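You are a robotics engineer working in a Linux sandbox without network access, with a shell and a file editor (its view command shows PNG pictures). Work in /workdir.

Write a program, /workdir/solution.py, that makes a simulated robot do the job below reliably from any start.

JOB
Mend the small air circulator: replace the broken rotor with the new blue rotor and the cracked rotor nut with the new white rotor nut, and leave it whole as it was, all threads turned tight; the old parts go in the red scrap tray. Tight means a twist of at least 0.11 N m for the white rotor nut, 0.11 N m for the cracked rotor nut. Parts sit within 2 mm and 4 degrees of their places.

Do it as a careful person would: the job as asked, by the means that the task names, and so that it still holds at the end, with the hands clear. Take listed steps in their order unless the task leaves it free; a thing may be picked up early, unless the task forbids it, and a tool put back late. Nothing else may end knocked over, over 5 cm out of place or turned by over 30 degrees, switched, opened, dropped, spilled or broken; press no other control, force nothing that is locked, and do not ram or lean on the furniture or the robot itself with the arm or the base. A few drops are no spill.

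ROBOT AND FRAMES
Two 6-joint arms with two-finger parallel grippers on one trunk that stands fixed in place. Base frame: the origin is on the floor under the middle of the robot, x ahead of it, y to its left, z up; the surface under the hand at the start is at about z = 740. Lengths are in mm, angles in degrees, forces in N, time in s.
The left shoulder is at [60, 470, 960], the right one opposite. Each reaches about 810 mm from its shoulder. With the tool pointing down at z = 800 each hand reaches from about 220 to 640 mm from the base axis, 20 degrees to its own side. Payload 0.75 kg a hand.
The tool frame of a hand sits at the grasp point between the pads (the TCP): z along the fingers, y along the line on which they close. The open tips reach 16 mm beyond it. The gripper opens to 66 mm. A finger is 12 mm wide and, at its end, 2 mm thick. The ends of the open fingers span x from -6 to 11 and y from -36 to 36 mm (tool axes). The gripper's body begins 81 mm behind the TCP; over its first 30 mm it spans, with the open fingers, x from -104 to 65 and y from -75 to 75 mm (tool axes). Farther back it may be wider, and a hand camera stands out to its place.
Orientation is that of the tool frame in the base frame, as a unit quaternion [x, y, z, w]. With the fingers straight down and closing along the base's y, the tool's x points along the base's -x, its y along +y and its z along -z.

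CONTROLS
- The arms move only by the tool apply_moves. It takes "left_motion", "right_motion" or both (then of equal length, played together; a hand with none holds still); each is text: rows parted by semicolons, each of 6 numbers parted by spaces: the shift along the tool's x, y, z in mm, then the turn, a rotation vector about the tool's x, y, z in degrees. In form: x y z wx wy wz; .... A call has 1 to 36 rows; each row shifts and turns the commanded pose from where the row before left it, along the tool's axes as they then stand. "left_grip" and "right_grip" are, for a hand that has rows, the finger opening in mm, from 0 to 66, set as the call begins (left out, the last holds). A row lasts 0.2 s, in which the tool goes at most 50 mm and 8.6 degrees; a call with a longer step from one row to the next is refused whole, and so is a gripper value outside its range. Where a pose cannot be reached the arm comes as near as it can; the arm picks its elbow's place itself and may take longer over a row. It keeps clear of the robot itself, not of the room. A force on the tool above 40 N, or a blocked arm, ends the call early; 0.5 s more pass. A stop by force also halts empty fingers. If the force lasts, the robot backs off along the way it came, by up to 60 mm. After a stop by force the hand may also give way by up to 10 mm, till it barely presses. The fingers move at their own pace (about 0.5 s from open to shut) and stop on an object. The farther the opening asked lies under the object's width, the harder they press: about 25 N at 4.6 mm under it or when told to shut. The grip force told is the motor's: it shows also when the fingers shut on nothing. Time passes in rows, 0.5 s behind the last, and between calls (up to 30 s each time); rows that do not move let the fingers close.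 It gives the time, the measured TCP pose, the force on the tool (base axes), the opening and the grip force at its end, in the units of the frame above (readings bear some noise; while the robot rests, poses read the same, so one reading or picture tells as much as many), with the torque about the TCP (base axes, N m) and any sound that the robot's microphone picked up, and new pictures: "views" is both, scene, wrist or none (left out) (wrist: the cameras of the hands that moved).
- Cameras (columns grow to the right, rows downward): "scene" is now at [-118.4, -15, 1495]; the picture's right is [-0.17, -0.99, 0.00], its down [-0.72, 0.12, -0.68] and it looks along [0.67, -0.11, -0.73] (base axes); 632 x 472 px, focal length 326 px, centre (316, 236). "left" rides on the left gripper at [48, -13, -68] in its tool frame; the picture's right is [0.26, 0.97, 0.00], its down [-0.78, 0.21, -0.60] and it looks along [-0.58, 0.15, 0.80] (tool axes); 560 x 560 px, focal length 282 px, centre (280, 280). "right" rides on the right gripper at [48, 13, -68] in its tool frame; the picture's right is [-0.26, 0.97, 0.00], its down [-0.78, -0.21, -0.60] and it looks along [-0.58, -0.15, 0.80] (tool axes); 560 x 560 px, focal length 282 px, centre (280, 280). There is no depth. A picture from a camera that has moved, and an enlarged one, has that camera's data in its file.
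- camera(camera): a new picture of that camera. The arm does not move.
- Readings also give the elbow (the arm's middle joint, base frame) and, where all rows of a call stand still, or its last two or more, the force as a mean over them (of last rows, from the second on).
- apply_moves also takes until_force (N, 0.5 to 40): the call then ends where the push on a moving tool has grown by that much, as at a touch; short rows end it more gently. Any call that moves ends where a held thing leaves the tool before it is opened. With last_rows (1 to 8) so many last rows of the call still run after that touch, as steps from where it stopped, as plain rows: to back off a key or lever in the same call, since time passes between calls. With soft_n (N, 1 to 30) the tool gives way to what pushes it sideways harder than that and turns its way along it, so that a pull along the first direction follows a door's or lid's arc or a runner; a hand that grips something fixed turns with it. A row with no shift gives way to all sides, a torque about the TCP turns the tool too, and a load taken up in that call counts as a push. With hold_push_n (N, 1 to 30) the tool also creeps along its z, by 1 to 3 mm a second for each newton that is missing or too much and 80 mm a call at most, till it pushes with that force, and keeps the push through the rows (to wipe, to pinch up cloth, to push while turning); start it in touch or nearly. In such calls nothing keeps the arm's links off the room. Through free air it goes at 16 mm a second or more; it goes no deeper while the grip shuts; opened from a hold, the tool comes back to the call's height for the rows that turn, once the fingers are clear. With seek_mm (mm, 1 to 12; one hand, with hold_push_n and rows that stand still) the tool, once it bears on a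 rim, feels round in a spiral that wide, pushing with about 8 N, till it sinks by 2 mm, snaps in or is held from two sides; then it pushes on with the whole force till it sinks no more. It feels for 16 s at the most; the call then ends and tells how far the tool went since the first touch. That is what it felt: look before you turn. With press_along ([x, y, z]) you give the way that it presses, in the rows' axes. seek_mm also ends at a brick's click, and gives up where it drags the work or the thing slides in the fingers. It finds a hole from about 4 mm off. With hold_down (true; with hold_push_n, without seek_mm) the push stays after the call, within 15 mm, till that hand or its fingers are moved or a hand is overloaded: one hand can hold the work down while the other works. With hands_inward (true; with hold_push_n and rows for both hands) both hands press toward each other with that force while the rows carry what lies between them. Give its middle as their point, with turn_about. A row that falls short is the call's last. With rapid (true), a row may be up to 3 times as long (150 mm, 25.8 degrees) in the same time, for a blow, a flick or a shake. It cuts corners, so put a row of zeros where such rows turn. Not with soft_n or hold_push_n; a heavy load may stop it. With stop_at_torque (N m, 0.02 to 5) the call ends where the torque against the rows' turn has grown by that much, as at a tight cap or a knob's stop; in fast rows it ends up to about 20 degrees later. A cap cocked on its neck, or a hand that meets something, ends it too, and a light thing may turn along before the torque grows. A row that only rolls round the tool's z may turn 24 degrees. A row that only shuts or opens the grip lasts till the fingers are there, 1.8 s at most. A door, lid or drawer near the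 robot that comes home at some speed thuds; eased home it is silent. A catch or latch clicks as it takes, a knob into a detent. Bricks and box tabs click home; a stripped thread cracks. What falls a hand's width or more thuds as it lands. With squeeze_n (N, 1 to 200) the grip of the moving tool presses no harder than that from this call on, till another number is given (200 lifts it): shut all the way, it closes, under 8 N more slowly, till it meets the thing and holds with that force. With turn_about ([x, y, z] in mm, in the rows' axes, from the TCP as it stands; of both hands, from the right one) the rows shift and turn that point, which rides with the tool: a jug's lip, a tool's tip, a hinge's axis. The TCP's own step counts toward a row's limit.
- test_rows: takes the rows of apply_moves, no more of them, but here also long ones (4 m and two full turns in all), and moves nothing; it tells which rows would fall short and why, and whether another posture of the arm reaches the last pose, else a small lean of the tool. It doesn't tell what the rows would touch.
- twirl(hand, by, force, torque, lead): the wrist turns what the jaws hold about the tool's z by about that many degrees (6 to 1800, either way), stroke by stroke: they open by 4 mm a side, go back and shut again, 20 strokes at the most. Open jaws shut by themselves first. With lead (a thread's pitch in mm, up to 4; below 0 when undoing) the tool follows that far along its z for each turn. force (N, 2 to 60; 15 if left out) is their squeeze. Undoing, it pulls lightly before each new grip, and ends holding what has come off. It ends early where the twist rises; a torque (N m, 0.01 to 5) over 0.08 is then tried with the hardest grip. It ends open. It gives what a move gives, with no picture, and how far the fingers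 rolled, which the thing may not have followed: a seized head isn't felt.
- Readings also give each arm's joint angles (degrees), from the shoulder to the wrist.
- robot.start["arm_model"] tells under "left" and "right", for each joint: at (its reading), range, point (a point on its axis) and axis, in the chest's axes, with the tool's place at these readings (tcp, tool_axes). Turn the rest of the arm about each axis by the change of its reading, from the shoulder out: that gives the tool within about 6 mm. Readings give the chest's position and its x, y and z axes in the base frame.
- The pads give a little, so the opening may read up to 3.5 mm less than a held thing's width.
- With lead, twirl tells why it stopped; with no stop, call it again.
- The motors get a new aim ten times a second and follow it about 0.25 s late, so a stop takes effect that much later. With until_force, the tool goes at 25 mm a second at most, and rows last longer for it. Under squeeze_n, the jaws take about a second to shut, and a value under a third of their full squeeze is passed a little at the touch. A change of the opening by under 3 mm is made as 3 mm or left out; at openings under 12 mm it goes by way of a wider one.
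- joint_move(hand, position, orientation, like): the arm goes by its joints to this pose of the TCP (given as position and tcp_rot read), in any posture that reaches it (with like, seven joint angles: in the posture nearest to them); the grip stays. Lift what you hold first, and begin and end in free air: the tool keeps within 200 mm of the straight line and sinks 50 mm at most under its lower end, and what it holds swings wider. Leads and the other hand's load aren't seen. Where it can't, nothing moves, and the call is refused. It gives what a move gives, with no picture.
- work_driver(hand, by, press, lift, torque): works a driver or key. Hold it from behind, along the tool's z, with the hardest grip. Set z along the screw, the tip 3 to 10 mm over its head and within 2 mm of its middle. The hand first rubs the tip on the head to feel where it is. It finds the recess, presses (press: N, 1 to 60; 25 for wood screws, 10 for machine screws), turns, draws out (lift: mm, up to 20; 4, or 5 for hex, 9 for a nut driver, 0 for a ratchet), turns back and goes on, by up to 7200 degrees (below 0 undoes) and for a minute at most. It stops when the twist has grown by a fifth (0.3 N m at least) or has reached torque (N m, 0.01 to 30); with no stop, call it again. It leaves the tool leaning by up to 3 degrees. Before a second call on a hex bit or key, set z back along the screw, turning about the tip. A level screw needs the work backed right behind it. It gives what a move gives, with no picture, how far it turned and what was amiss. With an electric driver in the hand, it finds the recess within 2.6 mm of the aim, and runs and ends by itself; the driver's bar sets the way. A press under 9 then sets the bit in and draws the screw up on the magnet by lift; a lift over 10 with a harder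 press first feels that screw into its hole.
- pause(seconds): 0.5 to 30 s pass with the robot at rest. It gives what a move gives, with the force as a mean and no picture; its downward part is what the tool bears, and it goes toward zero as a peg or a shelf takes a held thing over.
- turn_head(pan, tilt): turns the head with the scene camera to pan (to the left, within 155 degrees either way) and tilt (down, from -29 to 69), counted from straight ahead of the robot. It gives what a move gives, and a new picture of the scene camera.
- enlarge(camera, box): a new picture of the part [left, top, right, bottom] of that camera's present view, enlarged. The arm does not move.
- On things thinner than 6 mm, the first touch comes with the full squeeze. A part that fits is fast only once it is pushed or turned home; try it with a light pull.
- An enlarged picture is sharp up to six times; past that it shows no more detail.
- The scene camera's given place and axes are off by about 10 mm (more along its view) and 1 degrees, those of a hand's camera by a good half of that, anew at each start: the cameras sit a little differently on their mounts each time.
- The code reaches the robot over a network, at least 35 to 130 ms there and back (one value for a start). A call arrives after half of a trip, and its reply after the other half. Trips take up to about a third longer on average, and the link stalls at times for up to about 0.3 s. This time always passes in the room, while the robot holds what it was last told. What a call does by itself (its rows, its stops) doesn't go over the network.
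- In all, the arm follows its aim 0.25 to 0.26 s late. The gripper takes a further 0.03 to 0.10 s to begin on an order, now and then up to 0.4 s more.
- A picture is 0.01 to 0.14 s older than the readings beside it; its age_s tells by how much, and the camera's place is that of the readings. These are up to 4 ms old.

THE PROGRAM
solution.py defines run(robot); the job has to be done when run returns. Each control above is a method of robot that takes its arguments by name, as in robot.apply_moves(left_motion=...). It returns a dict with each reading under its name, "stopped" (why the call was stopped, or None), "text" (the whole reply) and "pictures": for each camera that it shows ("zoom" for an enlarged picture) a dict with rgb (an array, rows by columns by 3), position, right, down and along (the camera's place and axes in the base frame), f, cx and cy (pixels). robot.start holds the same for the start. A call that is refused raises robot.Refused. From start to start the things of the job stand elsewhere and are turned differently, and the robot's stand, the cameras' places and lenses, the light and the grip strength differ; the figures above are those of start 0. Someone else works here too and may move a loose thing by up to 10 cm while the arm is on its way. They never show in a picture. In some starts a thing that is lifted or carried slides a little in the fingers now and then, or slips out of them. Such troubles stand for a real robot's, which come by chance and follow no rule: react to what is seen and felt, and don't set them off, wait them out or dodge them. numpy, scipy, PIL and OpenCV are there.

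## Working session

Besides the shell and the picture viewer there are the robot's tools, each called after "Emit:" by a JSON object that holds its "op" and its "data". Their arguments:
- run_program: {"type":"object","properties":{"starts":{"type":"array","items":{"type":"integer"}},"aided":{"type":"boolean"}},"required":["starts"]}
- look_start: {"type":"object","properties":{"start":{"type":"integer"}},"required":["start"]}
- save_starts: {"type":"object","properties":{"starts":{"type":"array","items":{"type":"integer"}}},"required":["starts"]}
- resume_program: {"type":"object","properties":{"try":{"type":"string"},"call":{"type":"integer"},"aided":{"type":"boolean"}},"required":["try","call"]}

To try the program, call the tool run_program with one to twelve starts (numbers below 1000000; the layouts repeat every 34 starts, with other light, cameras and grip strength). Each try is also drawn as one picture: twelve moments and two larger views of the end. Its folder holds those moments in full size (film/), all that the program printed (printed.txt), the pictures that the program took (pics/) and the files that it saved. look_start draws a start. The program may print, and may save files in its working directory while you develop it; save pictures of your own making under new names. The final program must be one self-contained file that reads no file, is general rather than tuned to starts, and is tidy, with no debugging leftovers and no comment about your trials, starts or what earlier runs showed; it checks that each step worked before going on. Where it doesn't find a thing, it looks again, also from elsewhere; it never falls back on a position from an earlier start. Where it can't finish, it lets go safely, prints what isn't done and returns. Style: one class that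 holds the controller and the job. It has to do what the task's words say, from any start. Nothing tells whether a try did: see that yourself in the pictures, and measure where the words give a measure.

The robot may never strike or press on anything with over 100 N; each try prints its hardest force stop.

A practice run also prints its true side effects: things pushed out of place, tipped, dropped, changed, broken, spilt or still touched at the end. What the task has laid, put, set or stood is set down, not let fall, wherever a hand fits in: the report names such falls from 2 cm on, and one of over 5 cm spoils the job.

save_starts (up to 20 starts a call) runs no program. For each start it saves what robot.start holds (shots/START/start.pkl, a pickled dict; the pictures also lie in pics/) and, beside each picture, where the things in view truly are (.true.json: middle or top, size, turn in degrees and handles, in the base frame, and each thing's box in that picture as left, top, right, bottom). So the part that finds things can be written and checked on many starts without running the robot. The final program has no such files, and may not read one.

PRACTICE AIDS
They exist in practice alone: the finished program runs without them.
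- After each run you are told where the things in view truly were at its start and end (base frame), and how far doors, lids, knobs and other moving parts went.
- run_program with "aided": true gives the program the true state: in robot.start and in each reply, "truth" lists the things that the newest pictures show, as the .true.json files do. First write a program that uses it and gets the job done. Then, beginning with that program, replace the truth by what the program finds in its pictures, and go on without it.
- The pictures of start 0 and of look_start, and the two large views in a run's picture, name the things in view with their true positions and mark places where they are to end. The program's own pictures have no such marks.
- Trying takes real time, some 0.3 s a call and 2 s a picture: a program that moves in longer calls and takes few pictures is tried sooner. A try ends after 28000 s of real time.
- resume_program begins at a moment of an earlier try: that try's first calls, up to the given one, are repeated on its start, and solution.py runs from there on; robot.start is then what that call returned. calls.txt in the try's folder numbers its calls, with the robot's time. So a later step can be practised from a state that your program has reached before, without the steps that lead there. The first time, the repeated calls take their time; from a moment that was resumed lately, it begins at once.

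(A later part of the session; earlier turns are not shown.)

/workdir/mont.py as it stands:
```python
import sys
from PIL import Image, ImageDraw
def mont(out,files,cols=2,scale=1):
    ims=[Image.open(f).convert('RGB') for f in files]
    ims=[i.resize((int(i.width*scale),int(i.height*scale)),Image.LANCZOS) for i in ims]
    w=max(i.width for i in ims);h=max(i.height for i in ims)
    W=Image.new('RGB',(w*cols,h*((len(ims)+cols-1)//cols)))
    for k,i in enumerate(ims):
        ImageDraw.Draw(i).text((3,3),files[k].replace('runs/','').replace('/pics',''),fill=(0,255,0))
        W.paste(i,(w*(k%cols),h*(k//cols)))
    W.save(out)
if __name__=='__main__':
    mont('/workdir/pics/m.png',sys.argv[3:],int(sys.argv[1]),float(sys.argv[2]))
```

```bash
cd /workdir && cat runs/041_start5/out.txt | sed 's/lag \[[^]]*\]//; s/  */ /g; s/\[ /[/g' | cut -c1-190 | head -230
```

```text
## 0 finding the fan and the parts
217/0.94 166/0.82 291/0.90 81/0.87 77/1.00 67/0.63 69/1.00 128/1.00 86/1.00 185/0.84 332/0.90 128/0.86 NO50/0.38 search white rotor nut [-162.5 -65. 0. ] y0.0 t0.0 T [-167, -65, 0] y234 t0
 search blue rotor [50. 174. 0.] y-24.0 t0.0 T [50, 174, 0] y0 t0
 search scrap tray [-20. 350. 0.] y-6.0 t0.0 T [-20, 354, 0] y0 t0
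== dump s01 call 45 t 101.4
## 1 drawing the first guard pin
 45 approach right guard pin hd 0 lean 0
 48 loc fan h39 s1.00 o0 [0.4 0.1 -0.1] y-0.1 t0.0 T [0, 0, 0] y0 t0
 49 loc guard pin h38 s1.00 o0 [0.1 -92. 93.1] y-0.1 t0.0 T [0, -92, 93] y0 t0
 55 creep [0.1 -92. 108.6] 8 err [-0. -0.9 0.5] Fz 9.1
 shut 56 pt [0.1 -92.1 109.2] F [-0.4 -0.1 8. ] Mz -0.04 gap 14.2
 57 creep [0.1 -92.9 110.2] 0 err [-0.2 1. -1.1] Fz -2.1
 58 creep [0.1 -92.9 110.2] -3 err [-0.3 1.1 -1. ] Fz -4.9
 59 creep [0.1 -92.9 110.2] -6 err [-1.5 0.9 -1.2] Fz -7.3
 60 creep [0.1 -92.9 110.2] -9 err [-1.4 1.4 -0.5] Fz -8.9
 61 creep [0.1 -92.9 110.2] -12 err [-1.2 3. 1.6] Fz -8.0
 62 creep [0.1 -92.9 110.2] -15 err [-0.3 3.2 2.1] Fz -7.9
 63 creep [0.1 -92.9 111.2] 0 err [-0.5 2.1 -0.4] Fz -1.4
 66 creep [0.1 -92. 108.6] 12 err [0.4 -1.2 0.2] Fz 12.4
 SOUND 67 pop
 shut 67 pt [0.7 -92.2 108.9] F [-1.3 -1.4 12.8] Mz -0.10 gap 14.2
 68 creep [0.6 -93.1 110.9] 0 err [-0.3 0.7 -1.9] Fz -1.6
 SOUND 69 snap
 71 creep [0.1 -92. 108.6] 16 err [1.1 -2. 0. ] Fz 16.3
 SOUND 72 pop
 shut 72 pt [0.9 -93.1 108.7] F [-0.7 -0.5 15.3] Mz -0.03 gap 13.8
 73 creep [1.2 -93.9 110.7] 0 err [-0.7 0.9 -1.8] Fz -2.2
 shut 78 pt [1.3 -91.9 117.2] F [5.5 1.7 -0.3] Mz 0.05 gap 15.5
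 83 hold guard pin h22 s0.85 o1 d [0.4 0.2 -0. ] [0.3 -0.4 0.4] [-130. -245.6 27. ] y18.6 t0.7 T [-130, -246, 27] y17 t3
 84 loc pin holder h54 s0.86 o0 [-130.1 -244.8 0.3] y0.0 t0.0 T 
 settle [-0.8 -0.2 1.4] [-1.2 0.1 -0.7] [0.5 -0.1 0.9] [0.1 -0.5 0.4] [-1.8 -0.7 -0.9] [0.8 0.1 -0.1] [-0.7 0.4 0.4] [-0.7 -0.4 -0.4] [-1. -0.9 -0.5] [-1.1 -0.7 -0.5] [-1.1 -0.7 -0.5]
 96 creep [-130.1 -244.8 11.3] 0 err [-0.6 -0.5 -0.4] Fz 1.5
 97 creep [-130.1 -244.8 7.3] 0 err [-0.2 -0.3 -0. ] Fz 1.9
 98 hold guard pin h25 s0.93 o0 d [0.3 0.2 0. ] [0.1 -0.1 -0.1] [-130.4 -245.2 7.3] y18.0 t0.8 T [-130, -245, 7] y16 t2
 99 creep [-130.1 -244.8 3.3] 0 err [0.1 -0.2 -0.4] Fz 1.9
== dump s02 call 101 t 165.8
## 2 drawing the second guard pin
 101 approach right guard pin hd -0 lean 10
 105 loc fan h51 s0.98 o1 [-0.1 -0.6 -0.4] y-0.2 t0.2 T [0, -1, 0] y0 t0
 106 loc guard pin h40 s1.00 o0 [0.5 91.6 92.7] y-0.2 t0.0 T [0, 91, 93] y0 t0
 109 creep [0.5 91.6 109.5] 8 err [-1.6 -0.7 -0.1] Fz 12.8
 shut 110 pt [-1.2 91.8 109.7] F [2.6 3.3 14. ] Mz -0.03 gap 15.4
 111 creep [-1.1 90.9 110.4] 0 err [-1.2 0.8 -0.3] Fz -3.3
 112 creep [-1.1 90.9 110.4] -3 err [-1.2 0.8 -0.3] Fz -4.8
 113 creep [-1.1 90.9 110.4] -6 err [0.8 0.1 0.1] Fz -4.7
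 114 creep [-1.1 90.9 110.4] -9 err [1.2 0. 0.2] Fz -5.9
 115 creep [-1.1 90.9 110.4] -12 err [2.5 -0.2 0.7] Fz -5.8
 SOUND 116 pop
 116 creep [-1.1 90.9 110.4] -15 err [6.7 0.6 9.7] Fz -2.8
 117 creep [-1.1 90.9 111.4] 0 err [3.2 -0.9 5.7] Fz 2.9
 shut 122 pt [0.4 92.3 116. ] F [2.5 3.7 -0.1] Mz 0.02 gap 15.5
 127 hold guard pin h45 s0.98 o9 d [0.9 -2.2 -0.3] [-5.7 -0.6 1.1] [-126. -183.9 26.7] y27.0 t2.0 T [-127, -184, 26] y40 t3
 128 loc pin holder h64 s1.00 o0 [-129.8 -184.8 0.1] y0.0 t0.0 T 
 settle [-0. 0.5 0.8] [0.8 -1.3 0.6] [-0.5 -0.4 0.2] [-0.6 -0.2 0.2] [-0.6 -0.3 0.2] [-0.6 -0.3 0.2] [-0.6 -0.3 0.2] [-0.6 -0.3 0.2] [-0.6 -0.3 0.2] [-0.6 -0.3 0.2] [-0.6 -0.3 0.2]
 140 creep [-129.8 -184.8 11.1] 0 err [0.4 0.2 0.7] Fz 1.3
 141 creep [-129.8 -184.8 7.1] 0 err [-0.4 -0.2 0.4] Fz 2.2
 142 hold guard pin h34 s0.89 o2 d [0.1 -4.4 -0. ] [-1.2 -0. 0.2] [-129.1 -184.4 7.5] y27.3 t3.9 T [-130, -185, 7] y40 t3
 143 creep [-129.8 -184.8 3.1] 0 err [0.7 0.3 0.7] Fz 2.8
== dump s03 call 145 t 217.0
## 3 lifting off the guard
 145 approach right guard hd -0 lean 0
 148 loc fan h107 s1.00 o0 [1.5 -0.6 -0.3] y-2.5 t0.1 T [2, -1, 0] y-2 t0
 149 loc guard h37 s0.95 o0 [1.2 -0.6 94.1] y-2.5 t0.0 T [1, -1, 94] y-2 t0
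 shut 152 pt [1.5 -1.3 131.2] F [0.4 0.7 1.3] Mz 0.06 gap 40.4
 157 hold guard h91 s0.85 o0 d [0.1 0. -0.1] [-0.1 0.1 0.7] [-19.7 -421.2 20. ] y-2.4 t0.3 T [-20, -421, 19] y-2 t0
== dump s04 call 160 t 243.5
## 4 unscrewing the cracked nut
 163 loc fan h122 s0.88 o0 [1.8 -0.7 -0.1] y-2.3 t0.1 T [2, -1, 0] y-2 t0
 163 approach right cracked rotor nut hd 25 lean 0
 165 loc fan h95 s0.88 o0 [1.2 -1. 0. ] y-2.4 t0.1 T [2, -1, 0] y-2 t0
 166 loc cracked rotor nut h44 s0.66 o2 [0.3 -1.3 101.2] y-2.4 t0.0 T [2, -1, 100] y-2 t0
 shut 171 pt [-0.3 -0.9 110.6] F [2.2 2.2 0.5] Mz -0.08 gap 23.6
 tw 172 28 p0.0 [-0.1 -0.4 9.2] Mz -0.12 
 177 loc fan h111 s0.86 o0 [1. 0. -0.2] y-1.8 t0.1 T [1, 0, 0] y-2 t0
 177 approach right cracked rotor nut hd -96 lean 0
 179 loc fan h96 s0.89 o1 [1.5 -0.5 -0.1] y-2.0 t0.1 T [1, 0, 0] y-2 t0
 180 loc cracked rotor nut h48 s0.72 o2 [1.6 0.7 101.2] y-2.0 t0.0 T [1, 0, 100] y26 t0
 shut 185 pt [1.4 -0.2 109.7] F [6.3 5.4 0.1] Mz 0.05 gap 24.1
 tw 186 270 p0.0 [-0. -0.9 9.6] Mz -0.09 
 shut 192 pt [1.4 0. 112.4] F [-6.6 -3.6 0.3] Mz -0.03 gap 23.6
 tw 193 270 p0.8 [0.1 0.2 12.2] Mz -0.09 
 shut 198 pt [1.5 0.4 111.3] F [1.3 1.1 4.8] Mz 0.05 gap 23.5
 tw 199 270 p1.5 [0.5 -0.1 10.3] Mz -0.05 
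 shut 204 pt [1.2 -0.7 111.8] F [2.3 0.9 -0.2] Mz 0.00 gap 23.5
 tw 205 270 p2.2 [-1.9 0.7 10.6] Mz -0.09 
 shut 209 pt [0.8 -0.7 112.6] F [-1.1 1.2 0.5] Mz -0.03 gap 23.6
 tw 210 270 p3.0 [-3.2 1. 10.1] Mz -0.08 
 shut 213 pt [-0.5 -1. 113.2] F [-1.8 0.3 -0.1] Mz 0.09 gap 23.6
 tw 214 270 p3.8 [-5.9 0.4 9.7] Mz -0.08 
 shut 217 pt [-2.1 -0.2 114.7] F [0.3 2.6 0. ] Mz 0.10 gap 23.6
 tw 218 270 p4.5 [-5.2 -1. 9.9] Mz -0.1 
 shut 222 pt [-0.5 1.1 115.4] F [-1.5 0.6 1.3] Mz -0.07 gap 23.6
 tw 223 270 p5.2 [-2.1 1.2 9.5] Mz -0.06 
 shut 228 pt [-1.8 0.7 115.3] F [-3.9 -2.4 0.3] Mz -0.07 gap 23.8
 tw 229 270 p6.0 [-3.8 1.2 9.7] Mz -0.05 
 shut 233 pt [-1.7 0.9 116.4] F [-4.7 -1.6 0.1] Mz -0.02 gap 23.8
 tw 234 270 p6.1 [-3.3 0.8 10.4] Mz -0.09 
 shut 240 pt [-1.7 0.2 115.6] F [-5.2 -1.9 0. ] Mz -0.02 gap 23.8
 tw 241 270 p6.1 [-4.3 1.6 10. ] Mz -0.04 
 243 loc fan h55 s0.64 o1 [-2.6 1. -0.3] y-4.8 t0.2 T [-2, 1, 0] y2 t0
== dump s05 call 244 t 385.3
## 5 putting the cracked nut in the tray
 248 hold cracked rotor nut h26 s0.65 o3 d [-0. -0.2 -0. ] [-3.4 -0.1 -0.9] [-152.3 136.6 30.8] y-112.8 t0.2 T [-153, 137, 30] y-9 t5
 253 approach left cracked rotor nut hd -62 lean 0
 256 loc cracked rotor nut h44 s0.66 o2 [-153.7 135.1 1. ] y-113.1 t0.0 T [-154, 134, 0] y-10 t0
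 shut 258 pt [-152.6 135.2 11.5] F [0.8 -0.8 2.4] Mz -0.04 gap 24.6
 262 loc scrap tray h71 s0.89 o0 [-21.3 349.6 0.2] y-0.5 t0.2 T [-20, 354, 0] y0 t0
 265 NOHOLD cracked rotor nut h4 s0.09 o1 d [-0. -0. -0.] [0. 0. 0.] [-96. 350.4 34.1] y-89.7 t0.3 T [-97, 350, 33] y20 t1
== dump s06 call 268 t 434.4
## 6 putting the broken rotor in the tray
 270 approach right broken rotor hd 39 lean 0
 273 loc fan h95 s0.90 o0 [-2.4 0.7 -0.3] y1.8 t0.1 T [-2, 1, 0] y2 t0
 274 loc broken rotor h113 s0.80 o2 [-2.2 0.8 71.2] y-19.2 t0.1 T [-9, -3, 72] y2 t0
 shut 279 pt [-3. 0.6 94.1] F [-0.9 -1. 0.7] Mz 0.06 gap 30.8
 284 hold broken rotor h98 s0.94 o0 d [0.3 -0.2 -0.7] [0.1 0. -0.3] [-154.3 132.9 30.4] y3.2 t0.4 T [-160, 127, 31] y25 t0
 289 approach left broken rotor hd -62 lean 0
 292 loc broken rotor h123 s0.89 o1 [-153.5 132.3 -0.5] y3.2 t0.1 T [-160, 127, 0] y25 t0
 shut 294 pt [-152.7 131.6 21.5] F [0.8 -2.5 2.2] Mz -0.06 gap 29.8
 298 loc scrap tray h72 s0.90 o0 [-22.1 350.2 0.2] y-0.2 t0.1 T [-20, 354, 0] y0 t0
 301 hold broken rotor h108 s1.00 o0 d [-0.2 -0.1 -0.2] [0.1 0.2 -0. ] [8.2 350.3 36.7] y33.9 t0.4 T [4, 344, 37] y55 t0
== dump s07 call 304 t 498.1
## 7 fitting the blue rotor
 304 approach left blue rotor hd -44 lean 15
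 308 loc blue rotor h147 s1.00 o1 [51.5 175.2 0.1] y-21.4 t0.1 T [50, 174, 0] y0 t0
 shut 311 pt [51.9 174.1 25.1] F [-4.7 2.8 2. ] Mz 0.01 gap 30.5
 316 hold blue rotor h105 s0.96 o2 d [-0.6 -0.2 -3.4] [-0.1 0.1 0. ] [-153.7 133.3 33.4] y-36.6 t0.6 T [-156, 131, 33] y-15 t0
 321 approach right blue rotor hd 61 lean 0
 324 loc blue rotor h137 s1.00 o2 [-155.8 135.4 -0.9] y-36.3 t0.0 T [-157, 132, 0] y-15 t0
 shut 329 pt [-154.7 134.5 21.5] F [2.6 3.9 -0.4] Mz 0.06 gap 30.8
 334 hold blue rotor h107 s0.96 o2 d [-1. 0.1 0.3] [0. 0.4 -0.5] [-4.3 -0.3 124.8] y-58.4 t1.2 T [-6, -3, 124] y-37 t1
 335 loc fan h69 s0.64 o0 [-2.6 1.1 -0. ] y1.7 t0.0 T [-2, 1, 0] y2 t0
 settle [-0.4 -2.3 -0.2] [0. -1.5 -0.7] [0.3 -0.9 -0.7] [0.7 -0.6 -0.7] [0.7 -0.6 -0.7] [0.7 -0.6 -0.7] [0.7 -0.6 -0.7] [0.7 -0.6 -0.7] [0.7 -0.6 -0.7] [0.7 -0.6 -0.7] [0.7 -0.6 -0.7]
 347 creep [-2.5 1.1 109. ] 0 err [1.1 0.6 2.5] Fz 1.3
 348 creep [-2.5 1.1 105. ] 0 err [-0.4 -0.4 1.9] Fz 1.4
 349 hold blue rotor h107 s0.96 o0 d [-0. -0.2 0. ] [-0. -0. -0.] [-2.8 0.7 106.9] y-58.5 t0.4 T [-5, -2, 107] y-37 t0
== dump s08 call 352 t 567.3
## 8 setting the white nut on the shaft
 352 approach right white rotor nut hd 62 lean 0
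 356 loc white rotor nut h52 s0.78 o0 [-166.6 -64.7 0. ] y0.0 t0.0 T [-167, -65, 0] y234 t0
 shut 360 pt [-166.2 -64.7 10.1] F [-2. -3. -0.1] Mz 0.06 gap 24.7
 365 hold white rotor nut h34 s0.71 o0 d [0. 0.9 -0. ] [0.1 0. 0.8] [-2.5 1.1 124.9] y-22.7 t0.7 T [-3, 1, 126] y210 t0
 366 loc fan h85 s0.88 o0 [-2.6 0.9 -0.2] y1.8 t0.1 T [-2, 1, 0] y2 t0
 settle [1. 0.1 2.4] [0.7 0.3 0.6] [0.2 -0.1 0.3]
 370 creep [-2.7 0.9 108.8] 0 err [0.8 0.5 0.5] Fz -0.4
 371 creep [-2.7 0.9 104.8] 0 err [0.4 -0.1 0.7] Fz 1.7
 372 hold white rotor nut h34 s0.76 o0 d [0.1 0.3 -0. ] [0.1 -0.1 -0.2] [-2.3 0.7 105.7] y-22.7 t1.0 T [-2, 1, 106] y210 t0
== dump s09 call 374 t 595.4
## 9 screwing the white nut down
 374 approach right white rotor nut hd 174 lean 0
 377 loc fan h108 s0.86 o0 [-2.9 1. -0.2] y1.8 t0.0 T [-2, 1, 0] y2 t0
 378 loc white rotor nut h47 s0.70 o1 [-2. 0.4 107. ] y1.8 t0.0 T [-2, 1, 106] y210 t0
 shut 381 pt [-1.5 1. 117.3] F [-1.5 -1.1 1.5] Mz -0.04 gap 24.4
 STOP 382 apply_moves stopped in row 5 (right hand): the torque grew by the amount asked; the commanded pose is now the measured one
 tw 382 -270 p6.1 [0.3 -0.7 10. ] Mz -0.11 white rotor nut [-2, 1, 106] y158 t0 | fan [-2, 1, 0] y2 t0
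 388 loc fan h110 s0.85 o0 [-2.2 1. -0.1] y1.8 t0.0 T [-2, 1, 0] y2 t0
== dump s10 call 388 t 620.1
## 10 tightening the white nut
 388 approach right white rotor nut hd 47 lean 0
 390 loc fan h99 s0.88 o0 [-2.5 1.2 -0.3] y1.8 t0.0 T [-2, 1, 0] y2 t0
 391 loc white rotor nut h53 s0.79 o0 [-2.5 1.2 106. ] y1.8 t0.0 T [-2, 1, 106] y158 t0
 shut 396 pt [-2.5 0.7 115.2] F [-0.5 0. 1.1] Mz -0.01 gap 23.5
 tw 397 -15 p6.1 [0. -0.5 9.1] Mz 0.08 white rotor nut [-2, 1, 106] y144 t0 | fan [-2, 1, 0] y2 t0
 403 loc fan h110 s0.85 o0 [-2.3 0.9 -0.4] y1.8 t0.0 T [-2, 1, 0] y2 t0
 403 approach right white rotor nut hd 47 lean 0
 405 loc fan h101 s0.88 o0 [-1.6 1.4 -0.4] y1.7 t0.0 T [-2, 1, 0] y2 t0
 406 loc white rotor nut h48 s0.72 o0 [-1.9 0.7 106.3] y1.7 t0.1 T [-2, 1, 106] y144 t0
 shut 409 pt [-1.8 1.7 115.6] F [1.6 1.9 1.6] Mz 0.01 gap 24.8
 tw 410 -15 p6.1 [0.3 0.7 9.2] Mz 0.08 white rotor nut [-2, 1, 106] y129 t0 | fan [-2, 1, 0] y2 t0
 416 loc fan h111 s0.85 o0 [-2.6 1.3 -0.2] y2.0 t0.1 T [-2, 1, 0] y2 t0
 416 approach right white rotor nut hd 47 lean 0
 418 loc fan h98 s0.86 o0 [-2.5 1. -0.2] y1.7 t0.0 T [-2, 1, 0] y2 t0
 419 loc white rotor nut h49 s0.74 o0 [-2.8 0.7 105.8] y1.7 t0.1 T [-2, 1, 106] y129 t0
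 shut 423 pt [-2.4 1. 116.5] F [-1.4 -1.3 2.2] Mz 0.01 gap 24.8
 tw 424 -15 p6.1 [0.5 0.1 10.7] Mz 0.08 white rotor nut [-3, 1, 106] y114 t0 | fan [-3, 1, 0] y2 t0
 430 loc fan h109 s0.86 o0 [-2.9 1.2 -0.1] y1.7 t0.1 T [-3, 1, 0] y2 t0
 430 approach right white rotor nut hd 47 lean 0
 432 loc fan h99 s0.87 o0 [-2.6 0.8 -0.2] y1.8 t0.1 T [-3, 1, 0] y2 t0
 433 loc white rotor nut h45 s0.68 o0 [-2.6 0.8 106.3] y1.8 t0.1 T [-3, 1, 106] y113 t0
 shut 436 pt [-2.7 0.8 116.8] F [1.8 1.5 4.8] Mz -0.03 gap 23.5
 tw 437 -15 p6.1 [-0.2 -0. 10.6] Mz 0.05 white rotor nut [-3, 1, 106] y98 t0 | fan [-3, 1, 0] y2 t0
 443 loc fan h112 s0.85 o1 [-2.5 1.1 -0.6] y1.7 t0.1 T [-3, 1, 0] y2 t0
 443 approach right white rotor nut hd 47 lean 0
 445 loc fan h99 s0.88 o0 [-2.6 0.8 -0.4] y1.8 t0.0 T [-3, 1, 0] y2 t0
 446 loc white rotor nut h41 s0.61 o0 [-2.7 0.7 106.1] y1.8 t0.1 T [-3, 1, 106] y98 t0
 shut 450 pt [-3. -0. 115.8] F [-3. -1.4 -0.2] Mz 0.02 gap 24.7
 tw 451 -15 p6.1 [-0.5 -0.5 9.7] Mz 0.09 white rotor nut [-3, 1, 106] y84 t0 | fan [-3, 1, 0] y2 t0
 457 loc fan h113 s0.85 o0 [-2.8 0.6 -0.3] y1.8 t0.1 T [-3, 1, 0] y2 t0
 457 approach right white rotor nut hd 47 lean 0
 459 loc fan h99 s0.88 o1 [-2.7 0.9 -0.2] y1.8 t0.0 T [-3, 1, 0] y2 t0
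 460 loc white rotor nut h52 s0.79 o0 [-2.9 0.3 106.1] y1.8 t0.1 T [-3, 1, 106] y85 t0
 shut 465 pt [-3.1 0.4 114.7] F [4.2 2.9 0.7] Mz 0.10 gap 25.0
 tw 466 -15 p6.1 [-0.4 0.1 8.6] Mz 0.08 white rotor nut [-3, 1, 106] y71 t0 | fan [-3, 1, 0] y2 t0
 472 loc fan h110 s0.85 o0 [-2.5 0.7 -0.1] y1.7 t0.1 T [-3, 1, 0] y2 t0
 SETBACK 472 []
While tightening the white nut: the white nut doesn't get tight.
 472 approach right white rotor nut hd 47 lean 0
 474 loc fan h99 s0.87 o0 [-2.4 0.7 0. ] y1.8 t0.0 T [-3, 1, 0] y2 t0
 475 loc white rotor nut h44 s0.67 o0 [-2.5 0.8 106.3] y1.8 t0.1 T [-3, 1, 106] y71 t0
 shut 479 pt [-2.8 0.7 116.3] F [3.1 1.8 -0.4] Mz -0.04 gap 23.5
 tw 480 -15 p6.1 [-0.2 -0. 9.9] Mz 0.11 white rotor nut [-3, 1, 106] y56 t0 | fan [-3, 1, 0] y2 t0
 486 loc fan h111 s0.87 o0 [-2.8 0.7 -0.5] y1.8 t0.1 T [-3, 1, 0] y2 t0
 486 approach right white rotor nut hd 47 lean 0
 488 loc fan h104 s0.91 o1 [-4.4 -0.3 -0.9] y2.2 t0.1 T [-3, 1, 0] y2 t0
 489 loc white rotor nut h52 s0.78 o1 [-4.5 -0.5 105.5] y2.2 t0.0 T [-3, 1, 106] y56 t0
 shut 492 pt [-4.9 -1.2 115.2] F [-4.1 -4.8 1.9] Mz -0.07 gap 24.1
 tw 493 -15 p6.1 [-0.7 -0. 9.6] Mz 0.07 white rotor nut [-3, 1, 106] y41 t0 | fan [-3, 1, 0] y2 t0
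 499 loc fan h113 s0.85 o0 [-2.6 1. -0.3] y1.8 t0.1 T [-3, 1, 0] y2 t0
 499 approach right white rotor nut hd 47 lean 0
 501 loc fan h99 s0.88 o0 [-2.6 0.9 -0.2] y1.8 t0.0 T [-3, 1, 0] y2 t0
 502 loc white rotor nut h42 s0.63 o0 [-2.9 0.2 106.5] y1.8 t0.1 T [-3, 1, 106] y41 t0
 shut 504 pt [-2.7 0.5 115.9] F [1. 2.4 3.3] Mz -0.04 gap 25.0
 tw 505 -15 p6.1 [0.1 0.3 9.4] Mz 0.09 white rotor nut [-3, 1, 106] y26 t0 | fan [-3, 1, 0] y2 t0
 511 loc fan h111 s0.85 o0 [-2.7 0.7 -0.3] y1.9 t0.1 T [-3, 1, 0] y2 t0
 511 approach right white rotor nut hd 47 lean 0
 513 loc fan h98 s0.86 o0 [-2.7 0.9 -0.3] y1.8 t0.0 T [-3, 1, 0] y2 t0
 514 loc white rotor nut h52 s0.78 o0 [-2.9 0.7 105.6] y1.8 t0.1 T [-3, 1, 106] y26 t0
 shut 518 pt [-2.4 0.7 116.5] F [-1.3 -0.8 1.5] Mz 0.03 gap 23.5
 tw 519 -15 p6.1 [0.6 0.1 10.8] Mz 0.09 white rotor nut [-3, 1, 106] y11 t0 | fan [-3, 1, 0] y2 t0
 525 loc fan h110 s0.87 o0 [-2.5 1.1 -0.1] y1.7 t0.1 T [-3, 1, 0] y2 t0
 525 approach right white rotor nut hd 47 lean 0
 527 loc fan h101 s0.92 o3 [-3.6 -0.2 -1.3] y1.8 t0.0 T [-3, 1, 0] y2 t0
 528 loc white rotor nut h45 s0.68 o0 [-3.9 -0.9 106. ] y1.8 t0.1 T [-3, 1, 106] y11 t0
 shut 533 pt [-3.5 0.3 115.1] F [5.3 5.8 -0.2] Mz -0.05 gap 24.5
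 tw 534 -15 p6.1 [-0.2 1.2 9.1] Mz 0.09 white rotor nut [-3, 1, 106] y-1 t0 | fan [-3, 1, 0] y2 t0
 540 loc fan h110 s0.86 o0 [-1.4 1.7 -0.2] y1.9 t0.1 T [-3, 1, 0] y2 t0
 540 approach right white rotor nut hd 47 lean 0
 542 loc fan h99 s0.88 o0 [-2.5 1. -0.2] y1.8 t0.1 T [-3, 1, 0] y2 t0
 543 loc white rotor nut h50 s0.75 o0 [-2.9 0.6 105.8] y1.8 t0.1 T [-3, 1, 106] y-1 t0
 shut 547 pt [-2.6 0.8 114.9] F [1.2 0.4 -0.1] Mz 0.05 gap 25.0
 tw 548 -15 p6.1 [0.4 0.1 9. ] Mz 0.09 white rotor nut [-3, 1, 106] y-15 t0 | fan [-3, 1, 0] y2 t0
```

```bash
cd /workdir && f() { sed 's/lag \[[^]]*\]//; s/  */ /g; s/\[ /[/g' | cut -c1-170; }; echo ==12; sed -n '/## 7/,$p' runs/041_start12/out.txt | f | head -60; echo ==0; sed -n '/## 7/,$p' runs/041_start0/out.txt | f | head -50; echo ==9;  sed -n '/## 6/,$p' runs/041_start9/out.txt | f | head -20
```

```text
==12
## 7 fitting the blue rotor
 263 approach right blue rotor hd 54 lean 20
 266 loc blue rotor h141 s1.00 o1 [50.6 177.4 0. ] y-21.5 t0.0 T [50, 174, 0] y0 t0
 shut 271 pt [50.2 177.4 23.9] F [2.7 2.4 0.6] Mz -0.05 gap 29.5
 276 hold blue rotor h104 s0.94 o0 d [0.4 -0.2 -0.1] [-0.6 -0.1 0.3] [2.3 2.1 129.4] y-48.3 t0.9 T [0, -1, 128] y-27 t1
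 277 loc fan h70 s0.59 o0 [0.8 0.2 0.1] y-0.3 t0.0 T [0, 0, 0] y0 t0
 settle [-0.1 2.1 2. ] [-1. 1.2 -0.8] [-0.1 1.4 -0.1] [-1.4 0.7 -0.6] [-0.6 1.2 -0.1] [0.4 1.6 0.1] [0.5 1.6 0.1] [0.5 1.6 0.1] [0.5 1.6 0.1] [0.5 1.6 0.1] [0.5 1.6 0.1]
 289 creep [0.8 0.1 109.1] 0 err [-1. 1.1 -0.3] Fz -0.8
 290 creep [0.8 0.1 105.1] 0 err [0. 0.3 0.5] Fz 1.4
 291 hold blue rotor h109 s0.98 o0 d [0. 0.1 0. ] [0. -0. -0.] [0.8 0.4 105.7] y-48.8 t1.0 T [-1, -3, 105] y-27 t1
== dump s08 call 294 t 475.4
## 8 setting the white nut on the shaft
 294 approach right white rotor nut hd -6 lean 0
 298 loc white rotor nut h52 s0.78 o0 [-20.8 -162.2 -0.3] y-0.0 t0.0 T [-21, -162, 0] y-8 t0
 shut 303 pt [-14.2 -161.5 14.2] F [-6.4 -2.9 16.4] Mz 0.29 gap 24.9
 308 hold white rotor nut h27 s0.61 o0 d [0. -0.4 -0. ] [-1.3 -0. 0.3] [1.8 3.1 120.7] y32.9 t0.5 T [2, 3, 120] y25 t0
 309 loc fan h84 s0.71 o4 [-2.5 -1.4 0.4] y9.4 t0.6 T [-3, -2, 0] y3 t0
 settle [0.5 1.8 -5. ] [0. 1.1 -3.5] [0.7 1.6 -1.5] [0.8 1.1 -1.1] [0.9 1. -0.9] [1. 1.1 0.3] [0.9 1. 0.8] [2.9 2. 0.8] [2.9 2. 0.8] [2.9 2. 0.8] [2.9 2. 0.8]
 321 creep [-3.6 -1.6 109.4] 0 err [2.8 2.6 4.6] Fz 0.4
 322 creep [-3.6 -1.6 105.4] 0 err [2.7 1.7 5.6] Fz 0.6
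 325 hold white rotor nut h33 s0.70 o1 d [-0.4 -3.4 0. ] [1.4 0.3 -2.1] [-3.3 -0.5 128.1] y32.6 t4.2 T [-2, 0, 126] y25 t0
 326 loc fan h90 s0.88 o1 [-2.5 -1.4 -0.1] y3.4 t0.1 T [-3, -2, 0] y3 t0
 settle [2.4 3.3 6.7] [0.7 2.6 0.2] [1.3 2.5 -0.4] [1.4 1.3 -0.6] [1.5 1.5 0.4] [1.4 2. 1.6] [2. 2.2 1.7] [2.4 2.3 -0.5] [2. 1.8 2.2] [1.1 1.5 -0.6] [1.9 2. -0.7]
 338 creep [-2.7 -1.4 108.9] 0 err [2.8 2.2 2.8] Fz 0.5
 339 creep [-2.7 -1.4 104.9] 0 err [2.9 2.1 6.4] Fz 5.0
 settle [2.4 2.6 -1.5] [0.6 0.9 -1.5] [0.5 0.4 -0.9] [0.9 0.8 0.2] [2.2 1.3 -0.8] [1.2 1. -0.7] [1.5 1.3 -0.3] [1.4 1.1 -1.9] [1. 0.7 -0.2] [1.9 1.4 -0.2] [1.2 0.9 -1.7]
 352 creep [-1.2 -1.4 108.9] 0 err [0.5 1.4 2.4] Fz 0.0
 353 creep [-1.2 -1.4 104.9] 0 err [1.7 1.9 6.3] Fz 3.4
 356 hold white rotor nut h31 s0.66 o0 d [0. -0.2 0. ] [0. -0. -0.] [-1.7 0.4 124.1] y32.6 t0.8 T [0, 1, 121] y25 t4
 357 loc fan h94 s0.92 o1 [-2.7 -1.4 -0.2] y3.5 t0.1 T [-3, -2, 0] y3 t0
 settle [2.7 2.2 5.2] [1. 1.7 1. ] [1. 1.7 0.6] [1. 1.7 0.6] [1. 1.7 0.6] [1. 1.7 0.6] [1. 1.7 0.6] [1. 1.7 0.6] [1. 1.7 0.6] [1. 1.7 0.6] [1. 1.7 0.6]
 369 creep [-4. -0.3 108.8] 0 err [1.9 2.3 2.5] Fz 0.9
 370 creep [-4. -0.3 104.8] 0 err [1.8 2.2 6.5] Fz 4.8
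 settle [1.8 1.9 -1.7] [0.8 1.1 -1. ] [0.8 1.1 -0.8] [0.8 1.1 -0.8] [0.8 1.1 -0.8] [0.8 1.1 -0.8] [0.8 1.1 -0.8] [0.8 1.1 -0.8] [0.8 1.1 -0.8] [0.8 1.1 -0.8] [0.8 1.1 -0.
 383 creep [-3. -2.9 108.8] 0 err [0.2 1.9 2.9] Fz -0.7
 384 creep [-3. -2.9 104.8] 0 err [1.4 2.2 6.2] Fz 3.7
 settle [-0.5 2.4 2.3] [1.8 3.3 2.2] [1. 2.7 0. ] [0.3 2.3 -0.5] [1.1 2.9 1.6] [1.4 2.7 1.7] [0.8 1.9 -0.2] [0.3 2.4 -0.6] [0.1 1.5 -0.2] [0.6 2.1 0.4] [0.5 1.8 0.4]
 397 creep [-1.9 -0.3 108.8] 0 err [2.1 1.8 2.3] Fz 2.8
 398 creep [-1.9 -0.3 104.8] 0 err [2.3 1.8 6.2] Fz 6.2
 402 hold white rotor nut h31 s0.66 o0 d [-0.1 -0.7 0. ] [0. 0.1 0. ] [-1.7 1.6 119.7] y32.6 t0.9 T [0, 2, 116] y25 t8
 403 loc fan h93 s0.94 o0 [-2.8 -1.4 -0.3] y3.5 t0.1 T [-3, -2, 0] y3 t0
 settle [1.4 1.8 0.6] [1. 1.6 1.9] [1.2 1.7 2.2] [1.9 1.9 1.9] [2. 2. 1.7] [1.2 2.1 -1.4] [1.3 2. 0.1] [1.7 2.2 1.8] [1.7 2.3 1.8] [1.7 2.2 1.8] [1.1 1.8 -1.2]
 415 creep [-4.6 -1.4 108.7] 0 err [1.9 2.5 2.9] Fz 0.6
 416 creep [-4.6 -1.4 104.7] 0 err [2.8 1.7 6.1] Fz 4.5
 settle [1.6 1.2 -1.2] [2.1 1.4 0. ] [2.7 1.5 1.1] [2.5 2.1 2.8] [2.4 1.5 2. ] [2. 1.7 0.5] [2. 1.6 0.4] [2. 1.5 0.4] [2. 1.5 0.4] [2. 1.5 0.4] [2. 1.5 0.4]
 429 creep [-2. -2.4 108.7] 0 err [3.2 1.9 2. ] Fz 3.5
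 430 creep [-2. -2.4 104.7] 0 err [3.5 2.1 5.9] Fz 5.0
 settle [3.8 2.4 -1.6] [1.6 1.4 0.1] [1.9 1.1 1.7] [1.7 1.7 1.7] [1.5 1.5 0.4] [1.4 1.6 1.6] [1.2 2.1 0.6] [1.3 2.1 0.6] [1.3 2.1 0.6] [1.3 2.1 0.6] [1.3 2.1 0.6]
 443 creep [-3.1 0.1 108.7] 0 err [1.8 2.2 2.3] Fz 0.1
 444 creep [-3.1 0.1 104.7] 0 err [2.4 2.5 6.1] Fz 4.2
 447 hold white rotor nut h31 s0.67 o0 d [0.1 -0.6 -0.1] [-0. -0.2 0.1] [-2.2 -0.2 121.9] y32.8 t0.8 T [0, 0, 118] y25 t10
 448 loc fan h92 s0.93 o1 [-3. -1.4 -0.2] y3.5 t0.1 T [-3, -2, 0] y3 t0
 settle [1.8 2.5 1.9] [1.1 1.6 0.5] [2.4 1.5 2.7] [2.7 1.7 2.7] [2.4 1.6 1.5] [1.7 1.5 -0.2] [1.7 1.3 0.7] [1.5 1.8 1. ] [1.6 1.6 1.1] [2. 1.7 1. ] [2. 1.8 0.3]
 460 creep [-4.3 -2.5 108.8] 0 err [1.1 1.7 -0.4] Fz 0.4
 461 creep [-4.3 -2.5 104.8] 0 err [1.2 1.7 3.5] Fz 4.1
 SETBACK 462 []
While setting the white nut on the shaft: the white rotor nut doesn't go into its place.
 467 hold white rotor nut h31 s0.62 o1 d [0. -1. -0.1] [1.1 -0.2 0.6] [-5.4 -2.5 108.6] y32.9 t0.4 T [-4, -2, 107] y10 t1
 468 loc fan h68 s0.76 o2 [-3.6 -2.7 0.8] y11.1 t0.3 T [-4, -3, -1] y4 t1
 settle [1.3 1.2 -2.4] [1. 1.2 -2.4] [0.4 0.9 -2.3] [0.3 0.8 -2.2] [0.4 1.1 -2.3] [0.4 1.1 -2.3] [0.2 1. -2.2] [0.7 1. -2.4] [1. 1.3 -2.3] [1. 1.2 -2.3] [1.4 1.9 -2.1]
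==0
## 7 fitting the blue rotor
 371 approach right blue rotor hd 27 lean 10
 374 loc blue rotor h138 s1.00 o1 [50.3 177.2 -0.3] y-21.4 t0.1 T [50, 174, 0] y0 t0
 shut 379 pt [48.6 175.6 20.9] F [-2.4 -1.3 0.4] Mz 0.07 gap 30.5
 384 hold blue rotor h114 s0.99 o5 d [-0.4 0.8 -1.4] [3.1 -0. 5.9] [1.4 0.5 119.5] y-16.7 t0.4 T [1, -3, 119] y5 t1
 385 NOLOC fan h67 s0.48 o1 [1.5 1.3 0.4] y8.1 t0.2 T [1, 1, 0] y1 t0
 SETBACK 385 []
While fitting the blue rotor: the fan isn't seen where it should be.
 387 hold blue rotor h112 s0.97 o0 d [-0. 0.1 -0. ] [0. 0. 0.] [3.7 1.4 124.8] y-16.6 t0.1 T [4, -2, 125] y5 t0
 388 NOLOC fan h69 s0.54 o0 [1.4 1.4 0.2] y1.1 t0.0 T [1, 1, 0] y1 t0
 SETBACK 388 []
While fitting the blue rotor: the fan isn't seen where it should be.
 390 hold blue rotor h112 s0.97 o0 d [-0. 0. -0.] [0. -0. 0.] [2.4 1.3 123.3] y-16.6 t0.3 T [2, -2, 123] y5 t0
 391 loc fan h73 s0.59 o0 [1.6 1.4 0.1] y1.2 t0.1 T [1, 1, 0] y1 t0
 settle [1.7 -0.4 3.1] [0.7 -0.2 1.5] [0.6 -0.4 0.7] [1.3 0.3 0.7] [1.3 0.4 0.7] [1.3 0.4 0.7] [1.3 0.4 0.7] [1.3 0.4 0.7] [1.3 0.4 0.7] [1.3 0.4 0.7] [1.3 0.4 0.7]
 403 creep [1.6 1.3 109.1] 0 err [1.3 0.5 1. ] Fz 0.8
 404 creep [1.6 1.3 105.1] 0 err [0.7 0.3 1.6] Fz 3.8
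 405 hold blue rotor h114 s0.99 o0 d [-0. -0. -0.1] [0. 0. -0.1] [2.3 1.6 106.9] y-16.5 t0.3 T [2, -2, 107] y5 t0
== dump s08 call 408 t 604.4
## 8 setting the white nut on the shaft
 408 approach right white rotor nut hd 11 lean 10
 412 loc white rotor nut h49 s0.71 o0 [-144.1 2.2 0.1] y0.0 t0.1 T [-144, 2, 0] y108 t0
 shut 415 pt [-144.8 2.1 10.9] F [0.1 0.2 0.2] Mz 0.01 gap 24.8
 420 NOHOLD white rotor nut h15 s0.27 o1 d [-0. 0. -0.] [0. 0. 0.] [3.1 0.2 124.9] y19.3 t0.2 T [3, 0, 124] y128 t0
 SETBACK 420 []
While setting the white nut on the shaft: the white rotor nut isn't seen in the fingers.
 425 NOHOLD white rotor nut h16 s0.30 o2 d [-0. 0. -0.] [0. 0. 0.] [1.7 0.2 124.6] y19.3 t0.5 T [2, 0, 124] y128 t0
 SETBACK 425 []
While setting the white nut on the shaft: the white rotor nut isn't seen in the fingers.
 430 NOHOLD white rotor nut h19 s0.36 o3 d [-0. 0. -0.] [0. 0. 0.] [3.1 0.7 125.5] y19.3 t0.2 T [3, 1, 125] y128 t0
 SETBACK 430 []
While setting the white nut on the shaft: the white rotor nut isn't seen in the fingers.
 435 NOHOLD white rotor nut h17 s0.31 o2 d [-0. 0. -0.] [0. 0. 0.] [1.6 0.4 124.7] y19.4 t0.3 T [2, 0, 124] y128 t0
 SETBACK 435 []
While setting the white nut on the shaft: the white rotor nut isn't seen in the fingers.
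GAVE UP
real time 916 cpu 17
==9
## 6 putting the broken rotor in the tray
 239 approach right broken rotor hd 39 lean 0
 242 loc fan h70 s1.00 o0 [0.3 0.5 0.1] y3.8 t0.2 T [1, 0, 0] y0 t0
 243 loc broken rotor h93 s0.73 o1 [0.2 0.8 71.5] y-21.3 t0.1 T [-7, -3, 72] y0 t0
 shut 247 pt [1.3 0.9 94.2] F [1. -0.1 -0.4] Mz 0.07 gap 30.7
 STOP 248 apply_moves stopped in row 6 (right hand): the held thing left the tool; the commanded pose is now the measured one
 SETBACK 248 [('broken rotor', '[-7, -3, 72] y-2 t0')]
While putting the broken rotor in the tray: the broken rotor slipped out of the fingers.
 search broken rotor [50. 176. 0.] y-57.3 t0.0 T [-7, -3, 72] y-2 t0
 SETBACK 251 []
While putting the broken rotor in the tray: neither hand can get at the broken rotor.
 SETBACK 251 []
While putting the broken rotor in the tray: neither hand can get at the broken rotor.
 SETBACK 251 []
While putting the broken rotor in the tray: neither hand can get at the broken rotor.
GAVE UP
real time 442 cpu 17
```

```bash
cd /workdir && python3 mont.py 3 0.75 runs/041_start0/o_420_*.jpg runs/041_start0/o_412_*.jpg runs/041_start0/o_385_*.jpg runs/041_start12/o_308_*.jpg runs/041_start12/o_402_*.jpg runs/041_start5/o_365_*.jpg; cat dev/rep.py dev/off.py dev/tl.py
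```

```text
"""replay saved locate/hold views: rep.py glob [tag filter] ; writes pics/r_*.jpg"""
exec(open('/workdir/dev/off.py').read())
import os
for f in glob.glob('/workdir/pics/r_*.jpg'): os.remove(f)
cache={}
for f in sorted(glob.glob('/workdir/runs/'+sys.argv[1]+'/o_*.pkl')):
    d,v=lview(f);tag=d['tag'];b=d['before']
    if tag=='cal' or len(sys.argv)>2 and sys.argv[2] not in tag: continue
    run=f.split('/')[-2];n=int(f[-7:-4]) if f[-8]=='_' else int(f[-8:-4])
    if run not in cache:
        s,L=mk(run);dumps=sorted(glob.glob('/workdir/runs/*_%s/s[01]*.pkl'%run.split('_')[1]));load(s,[x for x in dumps if x.split('/')[-2]<=run][-1][14:-4]);cache={run:s}
    s=cache[run];last={}
    def match(view,relative,shape,*a,**k):
        r=Mender.match(s,view,relative,shape,*a,**k);last.update(r=r,shape=shape);return r
    s.match=match
    for p,x in zip(s.parts,b['states']): p.state=x
    a=s.left if v.camera=='left' else s.right
    if tag.startswith('held'):
        p=[t for t in s.parts if t.name==tag[5:] and t.state=='held'][0];a.held=p;p.in_hand=b['in_hand'];s.look=lambda *x:v;s.lens=lambda *x:b['lens'];ok=s.measure_hold(a);del s.lens
        res='%s %s'%(step_of(p.in_hand@inv(b['in_hand']))[3:],p.in_hand[:3,3]-b['in_hand'][:3,3])
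    else:
        p=[t for t in things(s) if t.name==tag][0];p.pose,p.level=b['pose'],b['level'];ok=s.locate(v,p,b['span']);res=ps(v.pose@last['r'].pose)
    r=last['r'];print(run,n,tag,'ok' if ok else 'NO','h%d s%.2f o%.0f'%(r.hits,r.share,r.odds),res)
    im=cv2.imdecode(d['png'],1)
    for u in s.project(v,carry(r.pose,last['shape'](inv(r.pose)[:3,3])[:,:3])):
        if abs(u).max()<2000: cv2.circle(im,(int(u[0]),int(u[1])),1,(0,255,0) if s.shown(v,u) else (0,0,255),-1)
    cv2.imwrite('/workdir/pics/r_%s_%03d.jpg'%(run,n),im)
"""offline helpers"""
import sys,pickle,glob,subprocess,numpy as np,cv2
sys.path.insert(0,'/workdir')
src=''.join(open('/workdir/src/%s.py'%n).read() for n in('head','motion','vision','parts','job'))+open('/workdir/dev/tail.py').read()
exec(src)
def mk(run):
    L=pickle.load(open('/workdir/runs/%s/log.pkl'%run,'rb'))
    st=L[0][2]
    if 'arm_model' not in st: st=dict(st,arm_model=pickle.load(open('/workdir/shots/0/start.pkl','rb'))['arm_model'])
    s=Mender(SimpleNamespace(start=st));s.robot=None
    return s,L
def lview(f):
    d=pickle.load(open(f,'rb'));v=SimpleNamespace(**d['view']);v.image=cv2.imdecode(d['png'],1)[...,::-1].astype(np.float32)/d['grey'];v.hidden=cv2.imdecode(d['hid'],0);return d,v
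"""tl.py run first last [name]: call table"""
import pickle,sys,numpy as np
run,a,b=sys.argv[1],int(sys.argv[2]),int(sys.argv[3]);name=sys.argv[4] if len(sys.argv)>4 else None
L=pickle.load(open('/workdir/runs/%s/log.pkl'%run,'rb'))
base=int(open('/workdir/runs/%s/calls.txt'%run).read().split('\n')[-2].split()[0])-len(L)+1
for i,(n,k,r,_) in enumerate(L):
    if not a<=i+base<=b: continue
    h='left' if 'left_motion' in k else 'right'
    T=[(t['centre'],t['yaw'],t['tilt']) for t in r.get('truth',[]) if t['name']==name and 'centre' in t]
    if h+'_position' in r: print(i+base,r['t'],h[0],k.get(h+'_motion','').count(';')+1,k.get(h+'_grip',''),r[h+'_position'],r[h+'_wrist_force'],'gap',r[h+'_finger_gap'],r[h+'_finger_force'],r.get('heard',''),(r['stopped'] or '')[:50],T)
    else: print(i+base,n,T)
```

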